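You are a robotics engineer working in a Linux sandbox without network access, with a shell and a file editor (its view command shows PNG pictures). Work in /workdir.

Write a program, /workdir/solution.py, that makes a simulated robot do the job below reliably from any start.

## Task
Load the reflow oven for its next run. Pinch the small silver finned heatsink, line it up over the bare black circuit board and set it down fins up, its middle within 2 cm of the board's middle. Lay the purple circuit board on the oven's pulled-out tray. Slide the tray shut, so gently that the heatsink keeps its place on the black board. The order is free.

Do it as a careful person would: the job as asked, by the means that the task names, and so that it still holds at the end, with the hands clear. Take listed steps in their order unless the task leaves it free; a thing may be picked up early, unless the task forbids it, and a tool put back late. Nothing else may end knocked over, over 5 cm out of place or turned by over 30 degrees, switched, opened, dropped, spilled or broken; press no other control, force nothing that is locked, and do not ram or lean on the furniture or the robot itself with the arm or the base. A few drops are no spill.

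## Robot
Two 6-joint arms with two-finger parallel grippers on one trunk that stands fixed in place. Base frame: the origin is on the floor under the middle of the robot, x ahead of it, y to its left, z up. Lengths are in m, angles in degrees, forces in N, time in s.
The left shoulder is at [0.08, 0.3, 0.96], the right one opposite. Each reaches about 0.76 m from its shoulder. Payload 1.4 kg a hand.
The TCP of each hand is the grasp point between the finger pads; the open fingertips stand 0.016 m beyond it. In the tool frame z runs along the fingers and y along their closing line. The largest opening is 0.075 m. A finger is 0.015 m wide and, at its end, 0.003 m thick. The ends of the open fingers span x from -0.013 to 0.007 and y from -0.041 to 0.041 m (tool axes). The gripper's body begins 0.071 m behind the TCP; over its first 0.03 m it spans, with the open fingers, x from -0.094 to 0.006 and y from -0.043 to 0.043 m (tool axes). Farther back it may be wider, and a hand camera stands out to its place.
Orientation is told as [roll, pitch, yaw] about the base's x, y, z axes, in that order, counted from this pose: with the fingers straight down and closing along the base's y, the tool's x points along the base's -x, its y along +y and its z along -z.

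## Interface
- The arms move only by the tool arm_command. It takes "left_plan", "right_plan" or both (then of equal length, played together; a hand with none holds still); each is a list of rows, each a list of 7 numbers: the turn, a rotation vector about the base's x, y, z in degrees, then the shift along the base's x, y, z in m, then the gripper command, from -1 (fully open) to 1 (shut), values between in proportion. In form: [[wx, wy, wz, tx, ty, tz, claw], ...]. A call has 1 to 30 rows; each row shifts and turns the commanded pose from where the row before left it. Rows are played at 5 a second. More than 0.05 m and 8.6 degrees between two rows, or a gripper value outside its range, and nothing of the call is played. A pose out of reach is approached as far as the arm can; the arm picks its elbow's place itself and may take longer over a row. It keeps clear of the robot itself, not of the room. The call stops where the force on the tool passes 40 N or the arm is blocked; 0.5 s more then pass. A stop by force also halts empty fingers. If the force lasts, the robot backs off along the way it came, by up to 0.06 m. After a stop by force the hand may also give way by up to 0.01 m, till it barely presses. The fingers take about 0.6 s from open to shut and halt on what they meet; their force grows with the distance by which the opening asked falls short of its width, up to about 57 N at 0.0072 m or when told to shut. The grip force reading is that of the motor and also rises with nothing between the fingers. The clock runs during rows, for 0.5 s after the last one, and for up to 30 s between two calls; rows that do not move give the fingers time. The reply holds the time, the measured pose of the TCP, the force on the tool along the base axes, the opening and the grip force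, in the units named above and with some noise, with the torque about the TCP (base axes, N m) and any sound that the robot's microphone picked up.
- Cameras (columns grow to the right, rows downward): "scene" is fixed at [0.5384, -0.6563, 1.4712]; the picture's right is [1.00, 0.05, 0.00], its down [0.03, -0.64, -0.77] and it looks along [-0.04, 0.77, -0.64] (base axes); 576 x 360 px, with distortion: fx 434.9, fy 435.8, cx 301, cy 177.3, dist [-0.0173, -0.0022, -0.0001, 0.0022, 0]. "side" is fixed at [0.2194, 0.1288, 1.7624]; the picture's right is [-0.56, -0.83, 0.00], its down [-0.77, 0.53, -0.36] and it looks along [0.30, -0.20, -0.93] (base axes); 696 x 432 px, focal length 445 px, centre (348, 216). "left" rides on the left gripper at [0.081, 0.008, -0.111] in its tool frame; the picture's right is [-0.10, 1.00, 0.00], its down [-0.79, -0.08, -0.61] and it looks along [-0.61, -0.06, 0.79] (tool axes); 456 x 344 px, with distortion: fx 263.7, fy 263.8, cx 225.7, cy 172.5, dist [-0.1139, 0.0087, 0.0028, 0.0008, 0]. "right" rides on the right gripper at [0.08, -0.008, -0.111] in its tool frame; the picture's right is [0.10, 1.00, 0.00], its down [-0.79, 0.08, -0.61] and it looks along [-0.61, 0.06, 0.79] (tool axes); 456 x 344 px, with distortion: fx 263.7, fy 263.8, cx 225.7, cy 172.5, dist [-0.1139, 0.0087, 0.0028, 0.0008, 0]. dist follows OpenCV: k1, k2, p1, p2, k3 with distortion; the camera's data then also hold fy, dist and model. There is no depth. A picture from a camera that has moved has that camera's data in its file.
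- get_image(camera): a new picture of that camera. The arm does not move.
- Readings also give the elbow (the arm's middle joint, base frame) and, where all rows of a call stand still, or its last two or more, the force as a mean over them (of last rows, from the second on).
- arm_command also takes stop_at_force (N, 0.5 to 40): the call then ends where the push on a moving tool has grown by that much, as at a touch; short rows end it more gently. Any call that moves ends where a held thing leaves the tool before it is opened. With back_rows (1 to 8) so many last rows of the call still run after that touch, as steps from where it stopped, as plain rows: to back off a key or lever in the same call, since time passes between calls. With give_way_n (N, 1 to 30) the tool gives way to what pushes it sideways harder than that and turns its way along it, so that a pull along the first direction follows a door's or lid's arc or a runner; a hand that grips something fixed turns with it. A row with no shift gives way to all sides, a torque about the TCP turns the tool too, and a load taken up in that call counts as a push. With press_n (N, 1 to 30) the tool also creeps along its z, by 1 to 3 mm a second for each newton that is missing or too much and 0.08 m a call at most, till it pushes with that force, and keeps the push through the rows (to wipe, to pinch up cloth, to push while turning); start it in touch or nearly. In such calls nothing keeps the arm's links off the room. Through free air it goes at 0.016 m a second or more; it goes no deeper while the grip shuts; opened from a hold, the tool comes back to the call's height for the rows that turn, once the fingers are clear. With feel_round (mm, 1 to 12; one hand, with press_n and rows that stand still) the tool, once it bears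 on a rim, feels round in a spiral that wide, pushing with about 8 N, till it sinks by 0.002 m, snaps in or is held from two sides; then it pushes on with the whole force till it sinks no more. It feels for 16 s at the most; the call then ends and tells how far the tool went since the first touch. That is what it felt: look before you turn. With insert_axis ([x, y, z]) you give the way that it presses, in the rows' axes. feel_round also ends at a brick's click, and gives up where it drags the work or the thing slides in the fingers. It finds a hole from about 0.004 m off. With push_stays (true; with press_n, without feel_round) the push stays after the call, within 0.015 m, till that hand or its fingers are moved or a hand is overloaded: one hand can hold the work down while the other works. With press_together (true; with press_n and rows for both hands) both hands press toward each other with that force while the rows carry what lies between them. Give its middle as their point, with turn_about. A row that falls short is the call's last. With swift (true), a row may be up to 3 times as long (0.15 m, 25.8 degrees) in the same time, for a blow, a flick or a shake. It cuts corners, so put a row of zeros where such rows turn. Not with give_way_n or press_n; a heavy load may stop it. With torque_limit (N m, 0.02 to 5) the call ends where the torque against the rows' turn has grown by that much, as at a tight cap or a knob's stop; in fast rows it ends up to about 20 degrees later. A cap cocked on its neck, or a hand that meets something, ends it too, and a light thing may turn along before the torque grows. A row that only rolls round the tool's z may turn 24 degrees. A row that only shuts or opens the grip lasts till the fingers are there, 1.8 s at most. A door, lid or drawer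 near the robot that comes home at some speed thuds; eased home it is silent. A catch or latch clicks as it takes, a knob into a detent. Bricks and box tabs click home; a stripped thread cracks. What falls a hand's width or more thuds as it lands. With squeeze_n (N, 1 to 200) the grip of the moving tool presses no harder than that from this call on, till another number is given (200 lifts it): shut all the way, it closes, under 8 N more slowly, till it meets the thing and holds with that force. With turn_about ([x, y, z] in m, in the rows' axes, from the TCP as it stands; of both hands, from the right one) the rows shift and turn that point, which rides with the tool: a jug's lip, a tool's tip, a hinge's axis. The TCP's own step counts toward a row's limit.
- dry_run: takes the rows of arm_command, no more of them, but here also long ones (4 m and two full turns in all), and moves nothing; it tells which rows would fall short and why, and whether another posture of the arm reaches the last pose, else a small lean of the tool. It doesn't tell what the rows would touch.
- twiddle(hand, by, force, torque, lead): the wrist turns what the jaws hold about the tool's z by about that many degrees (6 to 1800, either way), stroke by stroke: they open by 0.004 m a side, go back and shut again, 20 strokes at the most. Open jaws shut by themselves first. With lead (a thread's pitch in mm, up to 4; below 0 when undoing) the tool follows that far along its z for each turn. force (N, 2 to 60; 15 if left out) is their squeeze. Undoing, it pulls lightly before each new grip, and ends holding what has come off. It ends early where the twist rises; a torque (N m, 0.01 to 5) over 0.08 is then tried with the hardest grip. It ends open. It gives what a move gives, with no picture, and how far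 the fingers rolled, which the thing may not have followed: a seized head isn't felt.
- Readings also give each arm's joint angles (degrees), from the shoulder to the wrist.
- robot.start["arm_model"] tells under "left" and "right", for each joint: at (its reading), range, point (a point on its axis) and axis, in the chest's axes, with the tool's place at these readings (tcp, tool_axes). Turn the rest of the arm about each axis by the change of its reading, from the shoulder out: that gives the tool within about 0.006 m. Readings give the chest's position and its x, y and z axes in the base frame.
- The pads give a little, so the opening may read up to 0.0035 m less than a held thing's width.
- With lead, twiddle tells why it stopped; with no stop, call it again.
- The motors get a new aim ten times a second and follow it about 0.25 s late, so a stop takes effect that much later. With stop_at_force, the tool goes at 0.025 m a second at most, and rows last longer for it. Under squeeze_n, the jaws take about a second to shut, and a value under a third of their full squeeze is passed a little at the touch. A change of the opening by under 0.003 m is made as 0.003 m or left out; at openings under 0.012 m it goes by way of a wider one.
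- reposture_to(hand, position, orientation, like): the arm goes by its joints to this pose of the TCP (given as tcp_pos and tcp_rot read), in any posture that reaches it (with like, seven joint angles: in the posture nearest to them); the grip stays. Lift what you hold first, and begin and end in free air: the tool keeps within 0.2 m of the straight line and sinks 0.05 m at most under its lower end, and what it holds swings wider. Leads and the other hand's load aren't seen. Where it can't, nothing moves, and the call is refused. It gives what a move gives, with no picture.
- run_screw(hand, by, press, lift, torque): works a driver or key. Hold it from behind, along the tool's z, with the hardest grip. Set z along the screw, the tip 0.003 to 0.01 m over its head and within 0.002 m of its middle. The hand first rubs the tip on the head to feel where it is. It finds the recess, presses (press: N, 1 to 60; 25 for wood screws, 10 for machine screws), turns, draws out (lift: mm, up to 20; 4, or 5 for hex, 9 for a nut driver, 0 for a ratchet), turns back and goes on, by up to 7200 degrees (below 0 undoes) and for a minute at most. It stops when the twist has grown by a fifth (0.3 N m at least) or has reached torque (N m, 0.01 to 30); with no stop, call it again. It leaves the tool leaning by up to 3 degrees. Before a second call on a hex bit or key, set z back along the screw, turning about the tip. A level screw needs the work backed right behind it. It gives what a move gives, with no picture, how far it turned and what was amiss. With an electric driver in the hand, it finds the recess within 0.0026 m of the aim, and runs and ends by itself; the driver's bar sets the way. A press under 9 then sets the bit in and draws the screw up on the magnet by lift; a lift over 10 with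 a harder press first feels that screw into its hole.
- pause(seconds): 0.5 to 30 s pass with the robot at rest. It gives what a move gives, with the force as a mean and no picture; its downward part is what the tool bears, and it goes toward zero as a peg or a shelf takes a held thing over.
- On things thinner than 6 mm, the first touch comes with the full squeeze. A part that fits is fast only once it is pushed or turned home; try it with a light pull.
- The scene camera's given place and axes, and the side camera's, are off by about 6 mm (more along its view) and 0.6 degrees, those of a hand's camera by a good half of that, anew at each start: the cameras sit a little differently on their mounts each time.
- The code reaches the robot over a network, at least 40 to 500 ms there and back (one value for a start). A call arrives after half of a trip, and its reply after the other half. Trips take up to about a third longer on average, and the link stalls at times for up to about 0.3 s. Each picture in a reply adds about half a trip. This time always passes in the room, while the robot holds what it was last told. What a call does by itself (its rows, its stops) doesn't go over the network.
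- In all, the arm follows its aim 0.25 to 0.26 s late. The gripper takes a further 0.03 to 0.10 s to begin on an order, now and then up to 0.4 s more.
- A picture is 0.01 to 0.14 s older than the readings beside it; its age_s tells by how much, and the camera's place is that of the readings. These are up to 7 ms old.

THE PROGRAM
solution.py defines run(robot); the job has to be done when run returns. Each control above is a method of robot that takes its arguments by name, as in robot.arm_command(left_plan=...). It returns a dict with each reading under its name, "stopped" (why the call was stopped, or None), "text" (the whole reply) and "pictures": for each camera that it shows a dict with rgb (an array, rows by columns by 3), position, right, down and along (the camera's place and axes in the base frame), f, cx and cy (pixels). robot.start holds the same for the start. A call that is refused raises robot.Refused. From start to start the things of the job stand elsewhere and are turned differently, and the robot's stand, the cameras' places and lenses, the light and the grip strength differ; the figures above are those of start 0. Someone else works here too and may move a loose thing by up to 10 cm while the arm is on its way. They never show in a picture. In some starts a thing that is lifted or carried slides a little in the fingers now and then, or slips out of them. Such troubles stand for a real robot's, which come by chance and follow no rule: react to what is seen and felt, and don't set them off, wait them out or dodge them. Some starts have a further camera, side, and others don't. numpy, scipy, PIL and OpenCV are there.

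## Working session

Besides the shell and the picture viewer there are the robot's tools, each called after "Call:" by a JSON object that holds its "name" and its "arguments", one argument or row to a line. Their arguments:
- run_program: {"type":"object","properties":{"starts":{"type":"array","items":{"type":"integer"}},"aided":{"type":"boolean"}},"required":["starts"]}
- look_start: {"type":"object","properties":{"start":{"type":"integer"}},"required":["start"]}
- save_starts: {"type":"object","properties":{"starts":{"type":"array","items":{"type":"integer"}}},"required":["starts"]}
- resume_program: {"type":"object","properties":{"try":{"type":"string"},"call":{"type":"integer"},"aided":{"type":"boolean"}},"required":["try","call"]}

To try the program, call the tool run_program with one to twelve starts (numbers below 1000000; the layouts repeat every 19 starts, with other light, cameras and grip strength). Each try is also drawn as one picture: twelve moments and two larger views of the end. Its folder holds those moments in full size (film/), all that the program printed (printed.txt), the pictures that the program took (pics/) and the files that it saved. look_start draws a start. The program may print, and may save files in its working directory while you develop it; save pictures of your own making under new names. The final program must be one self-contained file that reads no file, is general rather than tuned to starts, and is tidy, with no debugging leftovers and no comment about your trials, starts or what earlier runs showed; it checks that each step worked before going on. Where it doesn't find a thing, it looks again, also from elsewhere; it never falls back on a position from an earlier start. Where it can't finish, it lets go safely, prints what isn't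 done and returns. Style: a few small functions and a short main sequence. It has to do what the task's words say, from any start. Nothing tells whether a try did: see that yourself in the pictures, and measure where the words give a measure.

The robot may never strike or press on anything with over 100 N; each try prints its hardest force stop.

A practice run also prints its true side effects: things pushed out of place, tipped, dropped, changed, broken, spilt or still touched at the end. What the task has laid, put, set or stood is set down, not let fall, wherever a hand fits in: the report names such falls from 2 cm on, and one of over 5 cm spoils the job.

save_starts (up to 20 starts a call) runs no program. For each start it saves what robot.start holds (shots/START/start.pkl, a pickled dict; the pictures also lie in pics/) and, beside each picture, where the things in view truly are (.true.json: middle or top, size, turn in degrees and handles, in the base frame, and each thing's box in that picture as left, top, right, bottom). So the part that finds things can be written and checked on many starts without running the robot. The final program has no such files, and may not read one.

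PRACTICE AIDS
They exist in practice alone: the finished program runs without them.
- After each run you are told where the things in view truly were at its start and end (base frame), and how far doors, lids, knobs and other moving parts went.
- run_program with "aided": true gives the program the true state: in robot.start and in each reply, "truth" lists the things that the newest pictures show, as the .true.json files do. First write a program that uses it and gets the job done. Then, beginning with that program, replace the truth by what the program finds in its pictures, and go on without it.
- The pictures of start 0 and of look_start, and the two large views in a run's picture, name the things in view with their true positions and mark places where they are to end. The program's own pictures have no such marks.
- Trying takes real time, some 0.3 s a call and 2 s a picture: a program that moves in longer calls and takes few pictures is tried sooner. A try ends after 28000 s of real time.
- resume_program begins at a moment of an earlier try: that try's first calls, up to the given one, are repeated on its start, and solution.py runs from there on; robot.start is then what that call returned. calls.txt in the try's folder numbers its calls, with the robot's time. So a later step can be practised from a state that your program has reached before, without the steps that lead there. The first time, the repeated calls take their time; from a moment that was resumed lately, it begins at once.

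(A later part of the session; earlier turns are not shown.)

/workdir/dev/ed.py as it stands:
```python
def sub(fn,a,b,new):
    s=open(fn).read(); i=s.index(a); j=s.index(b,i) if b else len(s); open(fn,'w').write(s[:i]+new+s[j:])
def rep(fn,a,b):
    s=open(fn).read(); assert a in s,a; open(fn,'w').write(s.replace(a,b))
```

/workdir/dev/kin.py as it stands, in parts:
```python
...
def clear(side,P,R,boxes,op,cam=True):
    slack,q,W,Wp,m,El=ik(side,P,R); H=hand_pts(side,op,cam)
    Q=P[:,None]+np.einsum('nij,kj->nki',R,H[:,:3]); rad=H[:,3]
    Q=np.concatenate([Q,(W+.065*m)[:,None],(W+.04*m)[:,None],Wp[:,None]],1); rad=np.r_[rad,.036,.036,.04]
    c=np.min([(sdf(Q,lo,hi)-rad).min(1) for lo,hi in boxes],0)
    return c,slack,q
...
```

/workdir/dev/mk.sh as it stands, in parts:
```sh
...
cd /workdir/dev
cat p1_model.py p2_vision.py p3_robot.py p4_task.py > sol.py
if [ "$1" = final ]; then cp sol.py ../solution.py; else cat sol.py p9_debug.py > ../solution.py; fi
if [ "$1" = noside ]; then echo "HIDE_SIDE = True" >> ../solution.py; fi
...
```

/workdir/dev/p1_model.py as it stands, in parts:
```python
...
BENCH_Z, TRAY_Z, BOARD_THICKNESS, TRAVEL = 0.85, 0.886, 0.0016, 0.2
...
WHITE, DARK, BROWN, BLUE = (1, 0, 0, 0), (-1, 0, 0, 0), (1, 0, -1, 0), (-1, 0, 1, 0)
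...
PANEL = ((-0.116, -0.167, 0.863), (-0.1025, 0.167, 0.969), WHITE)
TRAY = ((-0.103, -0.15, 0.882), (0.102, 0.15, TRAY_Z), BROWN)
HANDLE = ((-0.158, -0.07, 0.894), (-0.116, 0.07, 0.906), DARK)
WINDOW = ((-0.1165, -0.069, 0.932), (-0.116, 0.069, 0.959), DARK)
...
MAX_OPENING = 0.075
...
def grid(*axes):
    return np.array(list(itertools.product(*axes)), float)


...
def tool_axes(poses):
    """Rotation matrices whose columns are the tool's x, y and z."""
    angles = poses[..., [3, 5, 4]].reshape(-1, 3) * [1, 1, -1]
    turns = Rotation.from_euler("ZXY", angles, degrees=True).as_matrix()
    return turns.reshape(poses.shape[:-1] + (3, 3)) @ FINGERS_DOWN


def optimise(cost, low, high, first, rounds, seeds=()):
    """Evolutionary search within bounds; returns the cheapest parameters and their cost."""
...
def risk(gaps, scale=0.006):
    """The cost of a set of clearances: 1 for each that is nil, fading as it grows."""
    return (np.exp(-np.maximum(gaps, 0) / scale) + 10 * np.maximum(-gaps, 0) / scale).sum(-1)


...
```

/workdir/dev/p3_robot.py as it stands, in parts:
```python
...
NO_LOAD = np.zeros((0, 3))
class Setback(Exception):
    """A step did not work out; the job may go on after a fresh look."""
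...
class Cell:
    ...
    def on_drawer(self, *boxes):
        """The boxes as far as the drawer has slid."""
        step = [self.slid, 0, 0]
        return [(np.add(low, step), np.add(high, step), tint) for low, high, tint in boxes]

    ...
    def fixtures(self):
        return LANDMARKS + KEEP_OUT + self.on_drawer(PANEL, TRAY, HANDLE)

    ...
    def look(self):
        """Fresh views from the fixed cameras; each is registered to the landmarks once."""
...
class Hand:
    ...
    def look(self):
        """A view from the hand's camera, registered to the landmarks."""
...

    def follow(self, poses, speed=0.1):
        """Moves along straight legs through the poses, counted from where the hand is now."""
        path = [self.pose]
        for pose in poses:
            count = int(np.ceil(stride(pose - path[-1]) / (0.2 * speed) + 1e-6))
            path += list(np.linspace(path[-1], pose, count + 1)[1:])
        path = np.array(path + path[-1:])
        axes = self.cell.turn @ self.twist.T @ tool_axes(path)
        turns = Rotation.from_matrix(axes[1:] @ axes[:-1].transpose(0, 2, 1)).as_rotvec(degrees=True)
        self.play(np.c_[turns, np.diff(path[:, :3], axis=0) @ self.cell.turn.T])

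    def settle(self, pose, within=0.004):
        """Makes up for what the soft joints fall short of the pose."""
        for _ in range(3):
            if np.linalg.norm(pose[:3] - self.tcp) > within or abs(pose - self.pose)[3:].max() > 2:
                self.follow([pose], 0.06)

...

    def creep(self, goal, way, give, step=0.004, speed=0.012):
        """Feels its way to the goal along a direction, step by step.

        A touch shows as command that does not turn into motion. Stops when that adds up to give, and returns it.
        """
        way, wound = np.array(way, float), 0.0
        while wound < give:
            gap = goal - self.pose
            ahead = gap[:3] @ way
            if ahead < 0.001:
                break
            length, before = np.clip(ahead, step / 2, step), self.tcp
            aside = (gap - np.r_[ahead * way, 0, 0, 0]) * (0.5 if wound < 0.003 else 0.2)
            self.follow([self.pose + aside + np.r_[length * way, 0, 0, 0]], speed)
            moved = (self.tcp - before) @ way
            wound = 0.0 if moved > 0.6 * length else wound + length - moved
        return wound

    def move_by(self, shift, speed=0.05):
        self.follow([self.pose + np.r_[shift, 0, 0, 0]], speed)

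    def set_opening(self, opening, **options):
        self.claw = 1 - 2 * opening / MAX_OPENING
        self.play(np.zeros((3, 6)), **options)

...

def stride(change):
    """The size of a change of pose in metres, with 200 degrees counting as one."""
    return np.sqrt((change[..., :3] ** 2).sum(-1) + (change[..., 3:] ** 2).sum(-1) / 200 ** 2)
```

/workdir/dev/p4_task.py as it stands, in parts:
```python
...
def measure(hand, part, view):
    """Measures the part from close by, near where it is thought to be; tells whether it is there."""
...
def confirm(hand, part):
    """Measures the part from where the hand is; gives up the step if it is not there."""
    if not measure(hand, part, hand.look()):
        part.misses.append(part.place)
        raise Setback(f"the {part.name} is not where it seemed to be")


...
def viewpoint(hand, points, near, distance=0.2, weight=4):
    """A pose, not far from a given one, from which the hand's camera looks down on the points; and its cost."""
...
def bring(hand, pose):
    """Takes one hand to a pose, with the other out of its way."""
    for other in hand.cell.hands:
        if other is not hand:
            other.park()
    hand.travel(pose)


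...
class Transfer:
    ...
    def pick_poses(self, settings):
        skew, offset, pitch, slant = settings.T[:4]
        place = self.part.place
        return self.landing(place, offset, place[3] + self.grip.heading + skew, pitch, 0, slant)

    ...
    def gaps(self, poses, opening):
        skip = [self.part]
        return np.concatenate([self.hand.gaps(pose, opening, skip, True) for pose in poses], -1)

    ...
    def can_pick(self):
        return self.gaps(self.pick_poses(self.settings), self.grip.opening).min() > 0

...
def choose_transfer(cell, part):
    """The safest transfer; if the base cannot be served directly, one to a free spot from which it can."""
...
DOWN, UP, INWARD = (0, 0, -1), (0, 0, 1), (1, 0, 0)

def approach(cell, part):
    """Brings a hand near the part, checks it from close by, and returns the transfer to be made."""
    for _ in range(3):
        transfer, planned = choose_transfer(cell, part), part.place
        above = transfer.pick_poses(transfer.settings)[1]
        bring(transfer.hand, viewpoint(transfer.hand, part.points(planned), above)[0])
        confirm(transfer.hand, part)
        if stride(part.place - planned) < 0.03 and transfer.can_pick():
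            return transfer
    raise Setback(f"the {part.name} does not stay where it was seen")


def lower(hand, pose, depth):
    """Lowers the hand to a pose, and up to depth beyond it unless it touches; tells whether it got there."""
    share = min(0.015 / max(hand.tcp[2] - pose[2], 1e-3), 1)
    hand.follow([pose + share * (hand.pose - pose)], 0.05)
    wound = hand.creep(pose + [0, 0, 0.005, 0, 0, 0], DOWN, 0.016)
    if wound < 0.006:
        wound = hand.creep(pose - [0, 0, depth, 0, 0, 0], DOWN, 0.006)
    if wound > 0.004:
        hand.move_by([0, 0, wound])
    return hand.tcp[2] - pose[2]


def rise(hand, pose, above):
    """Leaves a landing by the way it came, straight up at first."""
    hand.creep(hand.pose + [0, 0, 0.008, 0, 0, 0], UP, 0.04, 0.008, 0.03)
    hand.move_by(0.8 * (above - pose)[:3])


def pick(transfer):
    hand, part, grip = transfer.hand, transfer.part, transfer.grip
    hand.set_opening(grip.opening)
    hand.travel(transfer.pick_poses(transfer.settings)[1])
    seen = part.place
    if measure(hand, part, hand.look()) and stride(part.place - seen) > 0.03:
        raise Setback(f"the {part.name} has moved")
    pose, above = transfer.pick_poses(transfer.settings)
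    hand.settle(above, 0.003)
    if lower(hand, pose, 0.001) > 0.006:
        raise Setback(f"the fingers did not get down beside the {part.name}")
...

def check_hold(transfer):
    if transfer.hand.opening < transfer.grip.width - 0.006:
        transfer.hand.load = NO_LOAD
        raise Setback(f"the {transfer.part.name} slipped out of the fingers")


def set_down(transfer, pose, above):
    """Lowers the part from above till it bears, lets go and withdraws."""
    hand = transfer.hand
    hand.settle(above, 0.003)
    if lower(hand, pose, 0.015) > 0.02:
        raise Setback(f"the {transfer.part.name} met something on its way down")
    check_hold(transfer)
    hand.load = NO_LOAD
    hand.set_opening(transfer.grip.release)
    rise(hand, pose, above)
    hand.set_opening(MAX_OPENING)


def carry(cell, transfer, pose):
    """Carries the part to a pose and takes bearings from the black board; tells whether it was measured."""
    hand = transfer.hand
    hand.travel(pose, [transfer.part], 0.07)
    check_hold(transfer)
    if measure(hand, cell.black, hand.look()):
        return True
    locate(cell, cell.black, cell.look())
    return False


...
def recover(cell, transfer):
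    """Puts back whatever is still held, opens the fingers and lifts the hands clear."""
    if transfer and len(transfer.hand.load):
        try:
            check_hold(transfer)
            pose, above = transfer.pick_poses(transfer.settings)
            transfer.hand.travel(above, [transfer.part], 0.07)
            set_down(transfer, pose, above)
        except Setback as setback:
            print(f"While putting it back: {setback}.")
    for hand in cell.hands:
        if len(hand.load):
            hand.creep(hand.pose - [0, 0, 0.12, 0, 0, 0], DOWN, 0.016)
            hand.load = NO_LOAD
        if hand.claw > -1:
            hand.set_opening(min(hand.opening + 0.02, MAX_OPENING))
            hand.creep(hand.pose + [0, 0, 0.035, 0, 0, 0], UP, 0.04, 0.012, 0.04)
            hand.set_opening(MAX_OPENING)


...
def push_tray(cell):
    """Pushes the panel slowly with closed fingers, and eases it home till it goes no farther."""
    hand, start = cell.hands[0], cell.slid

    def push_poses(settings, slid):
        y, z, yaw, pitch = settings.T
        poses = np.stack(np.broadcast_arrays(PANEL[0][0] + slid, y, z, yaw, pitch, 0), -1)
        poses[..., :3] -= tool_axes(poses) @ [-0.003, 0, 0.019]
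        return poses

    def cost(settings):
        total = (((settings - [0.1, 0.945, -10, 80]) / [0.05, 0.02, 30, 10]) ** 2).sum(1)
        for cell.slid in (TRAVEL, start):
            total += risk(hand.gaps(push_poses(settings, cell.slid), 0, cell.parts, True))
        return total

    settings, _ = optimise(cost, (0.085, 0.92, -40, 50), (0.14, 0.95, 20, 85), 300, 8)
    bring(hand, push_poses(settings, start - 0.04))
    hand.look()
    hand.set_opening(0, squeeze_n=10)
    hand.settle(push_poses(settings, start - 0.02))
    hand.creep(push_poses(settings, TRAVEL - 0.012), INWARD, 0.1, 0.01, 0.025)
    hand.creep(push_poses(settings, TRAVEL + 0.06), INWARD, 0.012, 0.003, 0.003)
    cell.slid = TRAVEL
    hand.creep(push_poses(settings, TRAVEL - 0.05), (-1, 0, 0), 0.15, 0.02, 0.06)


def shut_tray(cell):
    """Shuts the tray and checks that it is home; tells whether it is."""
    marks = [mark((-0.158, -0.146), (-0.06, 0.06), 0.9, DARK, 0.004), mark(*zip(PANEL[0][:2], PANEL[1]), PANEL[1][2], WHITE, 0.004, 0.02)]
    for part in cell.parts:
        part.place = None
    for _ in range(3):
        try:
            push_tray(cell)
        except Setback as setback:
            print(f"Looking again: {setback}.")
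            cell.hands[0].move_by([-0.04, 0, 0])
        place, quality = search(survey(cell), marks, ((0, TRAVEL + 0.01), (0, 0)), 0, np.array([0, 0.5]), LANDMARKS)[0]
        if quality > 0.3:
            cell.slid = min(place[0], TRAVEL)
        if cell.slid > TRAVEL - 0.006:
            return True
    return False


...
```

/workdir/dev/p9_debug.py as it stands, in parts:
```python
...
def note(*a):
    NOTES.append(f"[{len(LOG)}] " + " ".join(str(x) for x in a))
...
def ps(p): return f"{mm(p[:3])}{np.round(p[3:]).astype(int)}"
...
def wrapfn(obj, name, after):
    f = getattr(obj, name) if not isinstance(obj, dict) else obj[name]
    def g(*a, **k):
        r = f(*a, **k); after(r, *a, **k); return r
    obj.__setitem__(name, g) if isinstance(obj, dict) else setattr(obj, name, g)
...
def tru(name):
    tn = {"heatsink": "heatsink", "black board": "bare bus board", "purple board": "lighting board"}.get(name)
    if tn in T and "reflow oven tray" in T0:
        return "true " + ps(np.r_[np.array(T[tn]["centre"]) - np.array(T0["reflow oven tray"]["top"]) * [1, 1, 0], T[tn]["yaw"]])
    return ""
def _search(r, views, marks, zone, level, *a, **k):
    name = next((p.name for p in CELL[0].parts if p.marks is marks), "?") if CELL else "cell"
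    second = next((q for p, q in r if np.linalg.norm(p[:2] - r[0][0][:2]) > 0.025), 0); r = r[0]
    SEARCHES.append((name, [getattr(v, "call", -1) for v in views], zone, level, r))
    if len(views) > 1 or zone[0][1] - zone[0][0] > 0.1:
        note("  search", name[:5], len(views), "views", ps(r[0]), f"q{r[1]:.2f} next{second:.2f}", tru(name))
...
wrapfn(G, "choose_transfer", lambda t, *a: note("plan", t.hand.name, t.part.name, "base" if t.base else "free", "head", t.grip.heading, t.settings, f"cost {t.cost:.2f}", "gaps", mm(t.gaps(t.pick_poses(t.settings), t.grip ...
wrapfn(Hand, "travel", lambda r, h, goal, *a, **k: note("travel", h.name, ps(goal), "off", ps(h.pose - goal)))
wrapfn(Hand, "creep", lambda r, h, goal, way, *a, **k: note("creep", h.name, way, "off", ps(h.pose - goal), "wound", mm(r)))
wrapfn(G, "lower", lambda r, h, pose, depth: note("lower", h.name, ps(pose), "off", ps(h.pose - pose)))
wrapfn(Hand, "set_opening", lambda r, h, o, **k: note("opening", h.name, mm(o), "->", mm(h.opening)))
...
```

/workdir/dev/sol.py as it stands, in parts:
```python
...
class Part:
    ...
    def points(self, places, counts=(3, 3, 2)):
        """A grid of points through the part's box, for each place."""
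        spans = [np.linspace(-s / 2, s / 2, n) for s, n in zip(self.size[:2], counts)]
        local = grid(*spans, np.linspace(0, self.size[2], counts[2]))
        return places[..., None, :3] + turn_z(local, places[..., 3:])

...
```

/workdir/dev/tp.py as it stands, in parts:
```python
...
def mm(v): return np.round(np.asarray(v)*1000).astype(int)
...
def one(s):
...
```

```bash
cd /workdir/dev && python - <<'E'
from ed import *
F='p3_robot.py'
sub(F,'    def follow(self','    def creep(self','''    def move(self, change, speed):
        """Commands a straight move by this change of pose, counted from where the hand is now."""
        count = int(np.ceil(stride(change) / (0.2 * speed) + 1e-6))
        path = self.pose + np.minimum(np.arange(count + 2) / count, 1)[:, None] * change
        axes = self.cell.turn @ self.twist.T @ tool_axes(path)
        turns = Rotation.from_matrix(axes[1:] @ axes[:-1].transpose(0, 2, 1)).as_rotvec(degrees=True)
        self.play(np.c_[turns, np.diff(path[:, :3], axis=0) @ self.cell.turn.T])

    def reach(self, pose, within=0.003, speed=0.06):
        """Goes straight to the pose, making up for what the soft joints fall short; backs off if it is held up."""
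        start, strain = self.pose, np.zeros(6)
        for _ in range(4):
            if stride(pose - self.pose, 600) < within:
                return
            self.move(pose - self.pose, speed)
            strain += pose - self.pose
            if np.linalg.norm(strain[:3]) > 0.034:
                back = start - self.pose
                self.move(back * min(1, 0.03 / stride(back + 1e-6)) - strain, 0.06)
                raise Setback(f"the {self.name} hand was held up on its way")

    def glide(self, start, end, skip, speed):
        """Follows a straight leg, in pieces that are the shorter the less room there is."""
        room = self.gaps(np.linspace(start, end, 16), self.opening, skip)[:, :-1].min()
        if room < 0.03 and stride(end - start) > max(1.5 * room, 0.02):
            self.glide(start, (start + end) / 2, skip, speed)
            self.glide((start + end) / 2, end, skip, speed)
        else:
            self.reach(end, np.clip(0.35 * room, 0.003, 0.012), speed)

    def travel(self, goal, skip=(), speed=0.1):
        """Goes to the pose by a route that keeps clear of everything but the skipped parts."""
        start = self.pose
        blend = np.clip(1 - abs(np.linspace(0, 3, 34)[:, None] - np.arange(4)), 0, 1)

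        def corners(bends):
            return np.linspace(start, goal, 4) + np.pad(bends.reshape(-1, 2, 5), ((0, 0), (1, 1), (0, 1)))

        def cost(bends):
            poses = blend @ corners(bends)
            legs = stride(np.diff(poses, axis=1))
            danger = 2 * risk(self.gaps(poses, self.opening, skip), 0.009)
            if len(self.load):      # carried low and over the bench, in case it slips
                danger += 20 * (poses[..., 2] - BENCH_Z).clip(0) + 100 * (-0.15 - poses[..., 0]).clip(0)
            return (legs * (1 + danger[:, 1:] + danger[:, :-1])).sum(1)

        for least_play, effort in ((0.03, 200), (0.08, 400), (0.15, 800)):
            play = min(least_play + stride(goal - start), 0.15) * np.array([1, 1, 1, 250, 200] * 2)
            bends, _ = optimise(cost, -play, play, effort, 12, [np.zeros(10), play * ([0, 0, 0.5, 0, 0] * 2)])
            route = corners(bends)[0]
            least = self.gaps(blend @ route, self.opening, skip).min(1)
            if least.min() > min(least[0] - 0.003, least[-1] - 0.003, 0.004):
                for leg in zip(route, route[1:]):
                    self.glide(*leg, skip, speed)
                return
        raise Setback(f"no clear way for the {self.name} hand")

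''')
rep(F,"self.follow([self.pose + aside + np.r_[length * way, 0, 0, 0]], speed)","self.move(aside + np.r_[length * way, 0, 0, 0], speed)")
sub(F,'    def move_by(self','    def set_opening','')
sub(F,'def stride(',None,'''def stride(change, degrees=200):
    """The size of a change of pose in metres, with so many degrees counting as one."""
    return np.sqrt((change[..., :3] ** 2).sum(-1) + (change[..., 3:] ** 2).sum(-1) / degrees ** 2)


def shifted(x, y, z):
    return np.array([x, y, z, 0, 0, 0])
''')
rep(F,"self.on_drawer(PANEL, TRAY, HANDLE)","self.on_drawer(PANEL, TRAY_AND_BELOW, HANDLE)")
rep('p1_model.py',"HANDLE = (","TRAY_AND_BELOW = ((-0.103, -0.15, BENCH_Z), TRAY[1], BROWN)\nHANDLE = (")
F='p4_task.py'
sub(F,'def approach(','def check_hold(','''def approach(cell, part):
    """Brings open fingers over the part, checked from close by, and returns the transfer to be made."""
    unconfirmed = None
    for _ in range(4):
        transfer, planned = choose_transfer(cell, part), part.place
        hand = transfer.hand
        bring(hand, viewpoint(hand, part.points(planned), transfer.pick_poses(transfer.settings)[1])[0])
        confirm(hand, part)
        if stride(part.place - planned) > 0.03 or not transfer.can_pick():
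            continue
        seen = part.place
        hand.set_opening(transfer.grip.opening)
        hand.travel(transfer.pick_poses(transfer.settings)[1])
        if measure(hand, part, hand.look()):
            if stride(part.place - seen) < 0.025:
                return transfer
        elif unconfirmed is not None and stride(seen - unconfirmed) < 0.015:
            return transfer     # it lay still in between: the view from here is merely too flat
        unconfirmed = seen
        hand.set_opening(MAX_OPENING)
    raise Setback(f"the {part.name} does not stay where it was seen")


def lower(hand, pose, above, depth):
    """Lowers the hand from above to a pose, and up to depth beyond it unless it touches; returns what is left."""
    hand.reach(above)
    hand.move(0.6 * (pose - above), 0.05)
    strain = hand.creep(pose + shifted(0, 0, 0.005), DOWN, 0.018)
    if strain < 0.006:
        strain = hand.creep(pose - shifted(0, 0, depth), DOWN, 0.006)
    if strain > 0.004:
        hand.move(shifted(0, 0, strain), 0.05)
    return hand.tcp[2] - pose[2]


def rise(hand, height):
    hand.creep(hand.pose + shifted(0, 0, height), UP, 0.04, 0.008, 0.03)


def lift(hand, part):
    """Lifts the held part a little, draws it out from under whatever overhangs it, and lifts it clear."""
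    rise(hand, 0.008)
    shifts = grid(*[np.linspace(-0.05, 0.05, 21)] * 2, *[[0]] * 4)
    poses = hand.pose + shifts[:, None] + np.linspace(0, shifted(0, 0, 0.036), 4)
    cost = risk(hand.gaps(poses, hand.opening, [part])).sum(1) + (stride(shifts) / 0.02) ** 2
    part.place = part.place + shifts[cost.argmin(), :4]
    for pose in poses[cost.argmin(), [0, 2, 3]]:
        hand.reach(pose, 0.004)


def pick(transfer):
    hand, part, grip = transfer.hand, transfer.part, transfer.grip
    if lower(hand, *transfer.pick_poses(transfer.settings), 0.001) > 0.006:
        raise Setback(f"the fingers did not get down beside the {part.name}")
    hand.set_opening(0, squeeze_n=30)
    if abs(hand.opening - grip.width) > 0.005:
        raise Setback(f"the fingers closed to {hand.opening:.3f} m, not on the {part.name}")
    square = transfer.pick_poses(transfer.settings * np.r_[0, np.ones(9)])[0]
    hand.load, part.delivered = (part.points(part.place, (4, 3, 2)) - square[:3]) @ tool_axes(square), False
    lift(hand, part)
    check_hold(transfer)


''')
sub(F,'def set_down(','def carry(','''def set_down(transfer, pose, above):
    """Lowers the part from above till it bears, lets go and withdraws the way it came."""
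    hand = transfer.hand
    if lower(hand, pose, above, 0.015) > 0.02:
        raise Setback(f"the {transfer.part.name} met something on its way down")
    check_hold(transfer)
    hand.load = NO_LOAD
    hand.set_opening(transfer.grip.release)
    rise(hand, 0.008)
    hand.reach(hand.pose + 0.8 * (above - pose), 0.005)
    hand.set_opening(MAX_OPENING)


''')
rep(F,"hand.creep(hand.pose - [0, 0, 0.12, 0, 0, 0], DOWN, 0.016)","hand.creep(hand.pose - shifted(0, 0, 0.15), DOWN, 0.018)")
rep(F,"hand.creep(hand.pose + [0, 0, 0.035, 0, 0, 0], UP, 0.04, 0.012, 0.04)","rise(hand, 0.035)")
rep(F,"hand.settle(push_poses(settings, start - 0.02))","hand.reach(push_poses(settings, start - 0.02))")
rep(F,"INWARD, 0.012, 0.003, 0.003)","INWARD, 0.005, 0.003, 0.003)")
rep(F,"cell.hands[0].move_by([-0.04, 0, 0])","cell.hands[0].move(shifted(-0.04, 0, 0), 0.05)")
D='p9_debug.py'
rep(D,'wrapfn(G, "lower", lambda r, h, pose, depth:','wrapfn(G, "lower", lambda r, h, pose, above, depth:')
rep(D,'''wrapfn(Hand, "travel", lambda r, h, goal, *a, **k: note("travel", h.name, ps(goal), "off", ps(h.pose - goal)))''','''GAPS = []
wrapfn(Hand, "glide", lambda r, h, s, e, skip, speed: GAPS.append(h.gaps(h.pose, h.opening, skip)[:-1].min()))
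wrapfn(Hand, "travel", lambda r, h, goal, *a, **k: (note("travel", h.name, ps(goal), "off", ps(h.pose - goal), "least", mm(min(GAPS))), GAPS.clear()))
wrapfn(G, "lift", lambda r, h, part: note("lift", ps(h.pose), ps(part.place), tru(part.name)))''')
rep(D,'''    if len(views) > 1 or zone[0][1] - zone[0][0] > 0.1:''','''    if (len(views) > 1 or zone[0][1] - zone[0][0] > 0.1) and (r[1] > 0.3 or name == "black board"):''')
E
./mk.sh; OMP_NUM_THREADS=1 python tp.py | cut -d'|' -f1 | awk '{printf "%s %s %s %s %s %s | ", $1,$2,$4,$(NF-2),$(NF-1),$NF; if(NR%4==0) print ""}'
```

```text
0 purp free cost1.3 12 11 | 0 heat base cost4.7 7 8 | 1 purp free cost0.8 14 15 | 1 heat base cost0.9 17 17 | 
2 purp free cost2.3 16 12 | 2 heat base cost1.4 16 16 | 3 purp free cost1.9 12 12 | 3 heat base cost1.4 16 15 | 
4 purp free cost0.9 16 16 | 4 heat base cost0.9 17 16 | 5 purp free cost1.2 14 14 | 5 heat base cost3.0 16 7 | 
6 purp free cost1.4 15 15 | 6 heat base cost1.4 16 13 | 7 purp free cost1.0 16 16 | 7 heat base cost2.8 17 10 | 
8 purp free cost0.9 16 16 | 8 heat base cost1.1 15 19 | 9 purp free cost0.9 14 13 | 9 heat base cost0.9 19 20 | 
10 purp free cost0.8 16 16 | 10 heat base cost1.3 16 13 | 11 purp free cost1.6 13 11 | 11 heat base cost1.0 18 17 | 
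12 purp free cost1.2 11 13 | 12 heat base cost1.1 15 15 | 13 purp free cost1.5 15 15 | 13 heat base cost2.3 14 11 | 
14 purp free cost1.4 12 11 | 14 heat base cost1.4 18 14 | 15 purp free cost1.0 16 16 | 15 heat base cost1.9 16 12 | 
16 purp free cost2.1 11 10 | 16 heat base cost1.8 15 14 | 17 purp free cost0.8 16 15 | 17 heat base cost1.1 16 15 | 
18 purp free cost1.3 15 15 | 18 heat base cost1.7 15 16 | 
```

```bash
cd /workdir/dev; ls -la; cat mk.sh; wc -l p*.py; cat p1_model.py
```

```text
total 248
drwxr-xr-x 2 agent agent  4096 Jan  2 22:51 .
drwxr-xr-x 9 agent agent  4096 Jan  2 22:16 ..
-rw-r--r-- 1 agent agent   842 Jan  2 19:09 chk.py
-rw-r--r-- 1 agent agent  5552 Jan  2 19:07 core0.py
-rw-r--r-- 1 agent agent   950 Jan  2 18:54 e1.py
-rw-r--r-- 1 agent agent  1311 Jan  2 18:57 e2.py
-rw-r--r-- 1 agent agent  1468 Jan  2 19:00 e3.py
-rw-r--r-- 1 agent agent   219 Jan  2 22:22 ed.py
-rw-r--r-- 1 agent agent  2639 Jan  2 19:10 feas.py
-rw-r--r-- 1 agent agent  1235 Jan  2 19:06 fitbox.py
-rw-r--r-- 1 agent agent  1513 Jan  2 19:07 herr.py
-rw-r--r-- 1 agent agent  3400 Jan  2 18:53 kin.py
-rw-r--r-- 1 agent agent  2599 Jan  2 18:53 lib.py
-rwxr-xr-x 1 agent agent   333 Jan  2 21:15 mk.sh
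-rw-r--r-- 1 agent agent  9576 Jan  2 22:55 p1_model.py
-rw-r--r-- 1 agent agent 18344 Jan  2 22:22 p2_vision.py
-rw-r--r-- 1 agent agent 12908 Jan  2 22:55 p3_robot.py
-rw-r--r-- 1 agent agent 20963 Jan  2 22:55 p4_task.py
-rw-r--r-- 1 agent agent  5023 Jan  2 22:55 p9_debug.py
-rw-r--r-- 1 agent agent   802 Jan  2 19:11 patches.py
-rw-r--r-- 1 agent agent   699 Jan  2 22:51 push.py
-rw-r--r-- 1 agent agent  1143 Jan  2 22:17 rect.py
-rw-r--r-- 1 agent agent  2688 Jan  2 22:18 reg.py
-rw-r--r-- 1 agent agent  2061 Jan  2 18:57 rig.py
-rw-r--r-- 1 agent agent   381 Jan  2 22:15 rshow.py
-rw-r--r-- 1 agent agent  2032 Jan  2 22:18 show.py
-rw-r--r-- 1 agent agent 61791 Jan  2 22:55 sol.py
-rw-r--r-- 1 agent agent  1721 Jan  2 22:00 tm.py
-rw-r--r-- 1 agent agent  1759 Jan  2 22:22 tp.py
-rw-r--r-- 1 agent agent  1001 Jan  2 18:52 tri.py
-rw-r--r-- 1 agent agent  1367 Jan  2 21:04 tv.py
#!/bin/bash
cd /workdir/dev
cat p1_model.py p2_vision.py p3_robot.py p4_task.py > sol.py
if [ "$1" = final ]; then cp sol.py ../solution.py; else cat sol.py p9_debug.py > ../solution.py; fi
if [ "$1" = noside ]; then echo "HIDE_SIDE = True" >> ../solution.py; fi
python -c "import ast;ast.parse(open('/workdir/solution.py').read())"
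  182 p1_model.py
  323 p2_vision.py
  262 p3_robot.py
  458 p4_task.py
   84 p9_debug.py
   14 patches.py
   14 push.py
 1337 total
"""Loads the reflow oven: heatsink onto the black board, purple board onto the tray, tray shut.

Work is done in the cell frame: its origin is on the floor under the middle of the pulled-out tray,
x runs into the oven, y to the left and z up. A hand pose is [x, y, z, yaw, pitch, roll]: pitch
leans the fingers forward from straight down, roll tilts their closing line. A part lies at a place
[x, y, z of its foot, yaw].
"""
import copy
import itertools
from dataclasses import dataclass, field

import cv2
import numpy as np
from scipy import ndimage
from scipy.spatial.transform import Rotation

# ---------------------------------------------------------------- the cell and the robot

BENCH_Z, TRAY_Z, BOARD_THICKNESS, TRAVEL = 0.85, 0.886, 0.0016, 0.2

# Tints weigh a picture's red, green, blue and roughness; a thing outweighs its surroundings in its tint.
WHITE, DARK, BROWN, BLUE = (1, 0, 0, 0), (-1, 0, 0, 0), (1, 0, -1, 0), (-1, 0, 1, 0)
PURPLE, GREEN, YELLOW = (1, -1.4, 0.4, 0), (-0.7, 1.4, -0.7, 0), (1, 0.4, -1, 0)
GOLD, FINNED = (0.6, 0.6, -0.4, 0), (0.6, 0, -0.45, 1.5)

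# Boxes as (low corner, high corner, tint).
PANEL = ((-0.116, -0.167, 0.863), (-0.1025, 0.167, 0.969), WHITE)
TRAY = ((-0.103, -0.15, 0.882), (0.102, 0.15, TRAY_Z), BROWN)
TRAY_AND_BELOW = ((-0.103, -0.15, BENCH_Z), TRAY[1], BROWN)
HANDLE = ((-0.158, -0.07, 0.894), (-0.116, 0.07, 0.906), DARK)
WINDOW = ((-0.1165, -0.069, 0.932), (-0.116, 0.069, 0.959), DARK)
OVEN_FRONT = [
    ((0.0995, -0.16, 0.981), (0.10, 0.16, 1.0545), DARK),       # fascia
    ((0.099, 0.003, 1.006), (0.10, 0.136, 1.038), DARK),        # display
    ((0.0995, -0.158, 0.884), (0.10, 0.158, 0.962), DARK),      # mouth
]
LANDMARKS = [
    ((0.10, -0.1695, 0.858), (0.40, 0.1695, 1.06), WHITE),      # oven
    ((0.0405, -0.469, 0.855), (0.279, -0.291, 0.88), WHITE),    # microscope base
    ((-0.08, 0.301, 0.857), (0.12, 0.539, 0.871), WHITE),       # stencil printer base
    ((-0.2, -0.8, 0.82), (0.5, 0.8, BENCH_Z), BLUE),            # bench top
]
KEEP_OUT = [
    ((0.082, -0.135, 1.005), (0.10, -0.035, 1.04)),             # oven controls
    ((0.06, -0.455, 0.88), (0.09, -0.30, 0.895)),               # microscope controls
    ((0.11, -0.43, 0.95), (0.28, -0.33, 1.18)),                 # microscope head
    ((-0.095, 0.325, 0.87), (0.12, 0.515, 0.90)),               # stencil frame
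    ((-0.04, 0.465, 0.90), (0.08, 0.515, 0.94)),                # squeegee
    ((-0.11, -0.70, 0.85), (0.15, -0.59, 0.875)),               # crimper base
    ((0.04, -0.68, 0.85), (0.15, -0.51, 0.91)),                 # crimper feed
    ((-0.04, -0.675, 0.88), (0.15, -0.625, 1.05)),              # crimper head
    ((-0.17, -0.67, 1.0), (-0.04, -0.63, 1.16)),                # crimper lever
]
TRUNK = ((-0.1, -0.42, 0.78), (0.175, 0.42, 0.87))              # in the base frame
UPPER_ARM, FOREARM, WRIST_LINK = 0.264, 0.252, 0.074
WRIST = np.array([-0.044, 0.0, -0.166])                         # in the tool frame
EYE = np.array([0.08, 0.0, -0.111])                             # the hand's camera
EYE_AXES = np.array([[0, 0.79, -0.61], [1, 0, 0], [0, 0.61, 0.79]])     # across, away from the fingers, along
PINCH = np.array([-0.003, 0.0, 0.008])                          # where the pads take a low thing
FINGERS_DOWN = np.diag([-1.0, 1.0, -1.0])
MAX_OPENING = 0.075
FIXED_CAMERAS = ("scene", "side")

# Covariances of a pose's error, as [shift, turn in radians].
CAMERA_DOUBT = np.diag([0.008] * 3 + [0.01] * 3) ** 2
FIRST_DOUBT = np.diag([0.012] * 3 + [0.05] * 3) ** 2            # a hand before its first look
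LEAST_DOUBT = np.diag([0.002] * 3 + [0.008] * 3) ** 2
DRIFT = np.diag([0.007] * 3 + [0.04] * 3) ** 2                  # what a metre of travel adds
RANDOM = np.random.default_rng(0)


def grid(*axes):
    return np.array(list(itertools.product(*axes)), float)


def turn_z(points, degrees):
    """Turns points about the vertical; the angles broadcast against the points."""
    points = np.asarray(points, float)
    c, s = np.cos(np.radians(degrees)), np.sin(np.radians(degrees))
    x, y, z = points[..., 0], points[..., 1], points[..., 2]
    return np.stack(np.broadcast_arrays(c * x - s * y, s * x + c * y, z), -1)


def wrap(degrees):
    return (degrees + 180) % 360 - 180


def tool_axes(poses):
    """Rotation matrices whose columns are the tool's x, y and z."""
    angles = poses[..., [3, 5, 4]].reshape(-1, 3) * [1, 1, -1]
    turns = Rotation.from_euler("ZXY", angles, degrees=True).as_matrix()
    return turns.reshape(poses.shape[:-1] + (3, 3)) @ FINGERS_DOWN


def optimise(cost, low, high, first, rounds, seeds=()):
    """Evolutionary search within bounds; returns the cheapest parameters and their cost."""
    low, high = np.array(low, float), np.array(high, float)
    tries = np.clip(np.vstack([RANDOM.uniform(low, high, (first, len(low))), *seeds]), low, high)
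    values, brood = cost(tries), max(first // 4, 40)
    for spread in np.geomspace(0.2, 0.015, rounds):
        keep = np.argsort(values)[:max(brood // 8, 6)]
        steps = RANDOM.normal(0, spread, (brood, len(low))) * (RANDOM.random((brood, len(low))) < 0.6)
        young = np.clip(tries[RANDOM.choice(keep, brood)] + steps * (high - low), low, high)
        tries, values = np.vstack([tries[keep], young]), np.r_[values[keep], cost(young)]
    return tries[values.argmin()], values.min()


def risk(gaps, scale=0.006):
    """The cost of a set of clearances: 1 for each that is nil, fading as it grows."""
    return (np.exp(-np.maximum(gaps, 0) / scale) + 10 * np.maximum(-gaps, 0) / scale).sum(-1)


def box_distance(points, boxes):
    """Signed distance from each point to the nearest box, up to 0.1 m."""
    coords = np.moveaxis(points, -1, 0).astype(np.float32, order="C")
    nearest = np.full(points.shape[:-1], 0.1, np.float32)
    least, most = coords.reshape(3, -1).min(1) - 0.1, coords.reshape(3, -1).max(1) + 0.1
    for low, high, *_ in boxes:
        if (low > most).any() or (high < least).any():
            continue
        x, y, z = (np.maximum(float(a) - c, c - float(b)) for c, a, b in zip(coords, low, high))
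        inside = np.minimum(np.maximum(np.maximum(x, y), z), 0)
        outside = np.sqrt(np.maximum(x, 0) ** 2 + np.maximum(y, 0) ** 2 + np.maximum(z, 0) ** 2)
        nearest = np.minimum(nearest, inside + outside)
    return nearest


def hand_balls(side, opening):
    """The hand as balls [x, y, z, radius] in the tool frame, less the very tips of the fingers."""
    balls = [(0.086, 0.008 * side, -0.119, 0.014)]
    balls += [(x, 0.008 * side, -0.12, 0.007) for x in np.arange(-0.01, 0.08, 0.012)]
    balls += [(-0.044, 0, z, 0.032) for z in (-0.115, -0.14, -0.165, -0.19)]
    balls += [(x, y, z, 0) for x, y, z in grid((-0.094, 0.006), np.linspace(-0.045, 0.045, 5), (-0.06, -0.09))]
    balls += [(x, y, -0.09, 0) for x, y in grid((-0.07, -0.044, -0.02), (-0.045, 0.045))]
    for z, front, thickness in ((0.003, -0.02, 0.008), (-0.012, -0.04, 0.015), (-0.027, -0.065, 0.021),
                                (-0.042, -0.088, 0.027), (-0.06, -0.088, 0.03)):
        for x, sign in grid(np.linspace(front, 0.007, int(-front / 0.02) + 1), (-1, 1)):
            balls.append((x, sign * (opening / 2 + thickness), z, 0))
    return np.array(balls)


def hand_hulls(opening):
    """Convex sets of tool-frame points that together cover the hand."""
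    finger = [(0.007, 0.016, 0.003), (-0.013, 0.016, 0.003), (0.007, -0.04, 0.03), (-0.088, -0.04, 0.022),
              (0.007, -0.06, 0.032), (-0.088, -0.06, 0.022)]
    hulls = [np.array([(x, sign * (opening / 2 + out), z) for x, z, thickness in finger for out in (0, thickness)])
             for sign in (-1, 1)]
    return hulls + [grid((-0.094, 0.003), (-0.045, 0.045), (-0.069, -0.101))]


def fingertips(opening):
    return grid((-0.013, 0.007), (-opening / 2 - 0.003, opening / 2 + 0.003), (0.016,))


def arm_posture(side, tcp, axes):
    """For base-frame tool poses: the reserve of reach (m; below 0 is out of reach) and the arm's balls."""
    def dot(a, b):
        return (a * b).sum(-1)

    up = np.array([0.0, 0.0, 1.0])
    column = np.array([0.06, 0.3 * side, 0.96])
    wrist = tcp + axes @ WRIST
    ahead = (wrist - column) * [1, 1, 0]
    ahead /= np.linalg.norm(ahead, axis=-1, keepdims=True)
    across = np.cross(up, ahead)
    sideways = dot(axes[..., 2], across)
    link = axes[..., 2] - sideways[..., None] * across
    link /= np.linalg.norm(link, axis=-1, keepdims=True) + 1e-9
    motor = np.cross(link, across)
    knuckle, shoulder = wrist - WRIST_LINK * link, column + 0.02 * ahead
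    out, rise = dot(knuckle - shoulder, ahead), (knuckle - shoulder)[..., 2]
    span = np.hypot(out, rise)
    bend = np.arccos(np.clip((span ** 2 - UPPER_ARM ** 2 - FOREARM ** 2) / (2 * UPPER_ARM * FOREARM), -1, 1))
    lean = np.arctan2(out, rise) - np.arctan2(FOREARM * np.sin(bend), UPPER_ARM + FOREARM * np.cos(bend))
    elbow = shoulder + UPPER_ARM * (np.sin(lean)[..., None] * ahead + np.cos(lean)[..., None] * up)
    nod = wrap(np.degrees(np.arctan2(dot(link, ahead), link[..., 2]) - lean - bend) - 13.7)
    swing = np.degrees(np.arcsin(np.clip(sideways, -1, 1)))
    roll = np.degrees(np.arccos(np.clip(-dot(motor, axes[..., 0]), -1, 1)))
    joint_room = np.min([88 - abs(nod), 80 - abs(swing), 118 - roll, 150 - np.degrees(bend)], 0)
    reserve = np.minimum(UPPER_ARM + FOREARM - span, 0.0015 * joint_room)
    centres = [wrist + 0.06 * motor, wrist + 0.035 * motor, knuckle, 0.7 * knuckle + 0.3 * elbow]
    return reserve, np.stack(centres, -2), np.array([0.037, 0.04, 0.043, 0.04])
```

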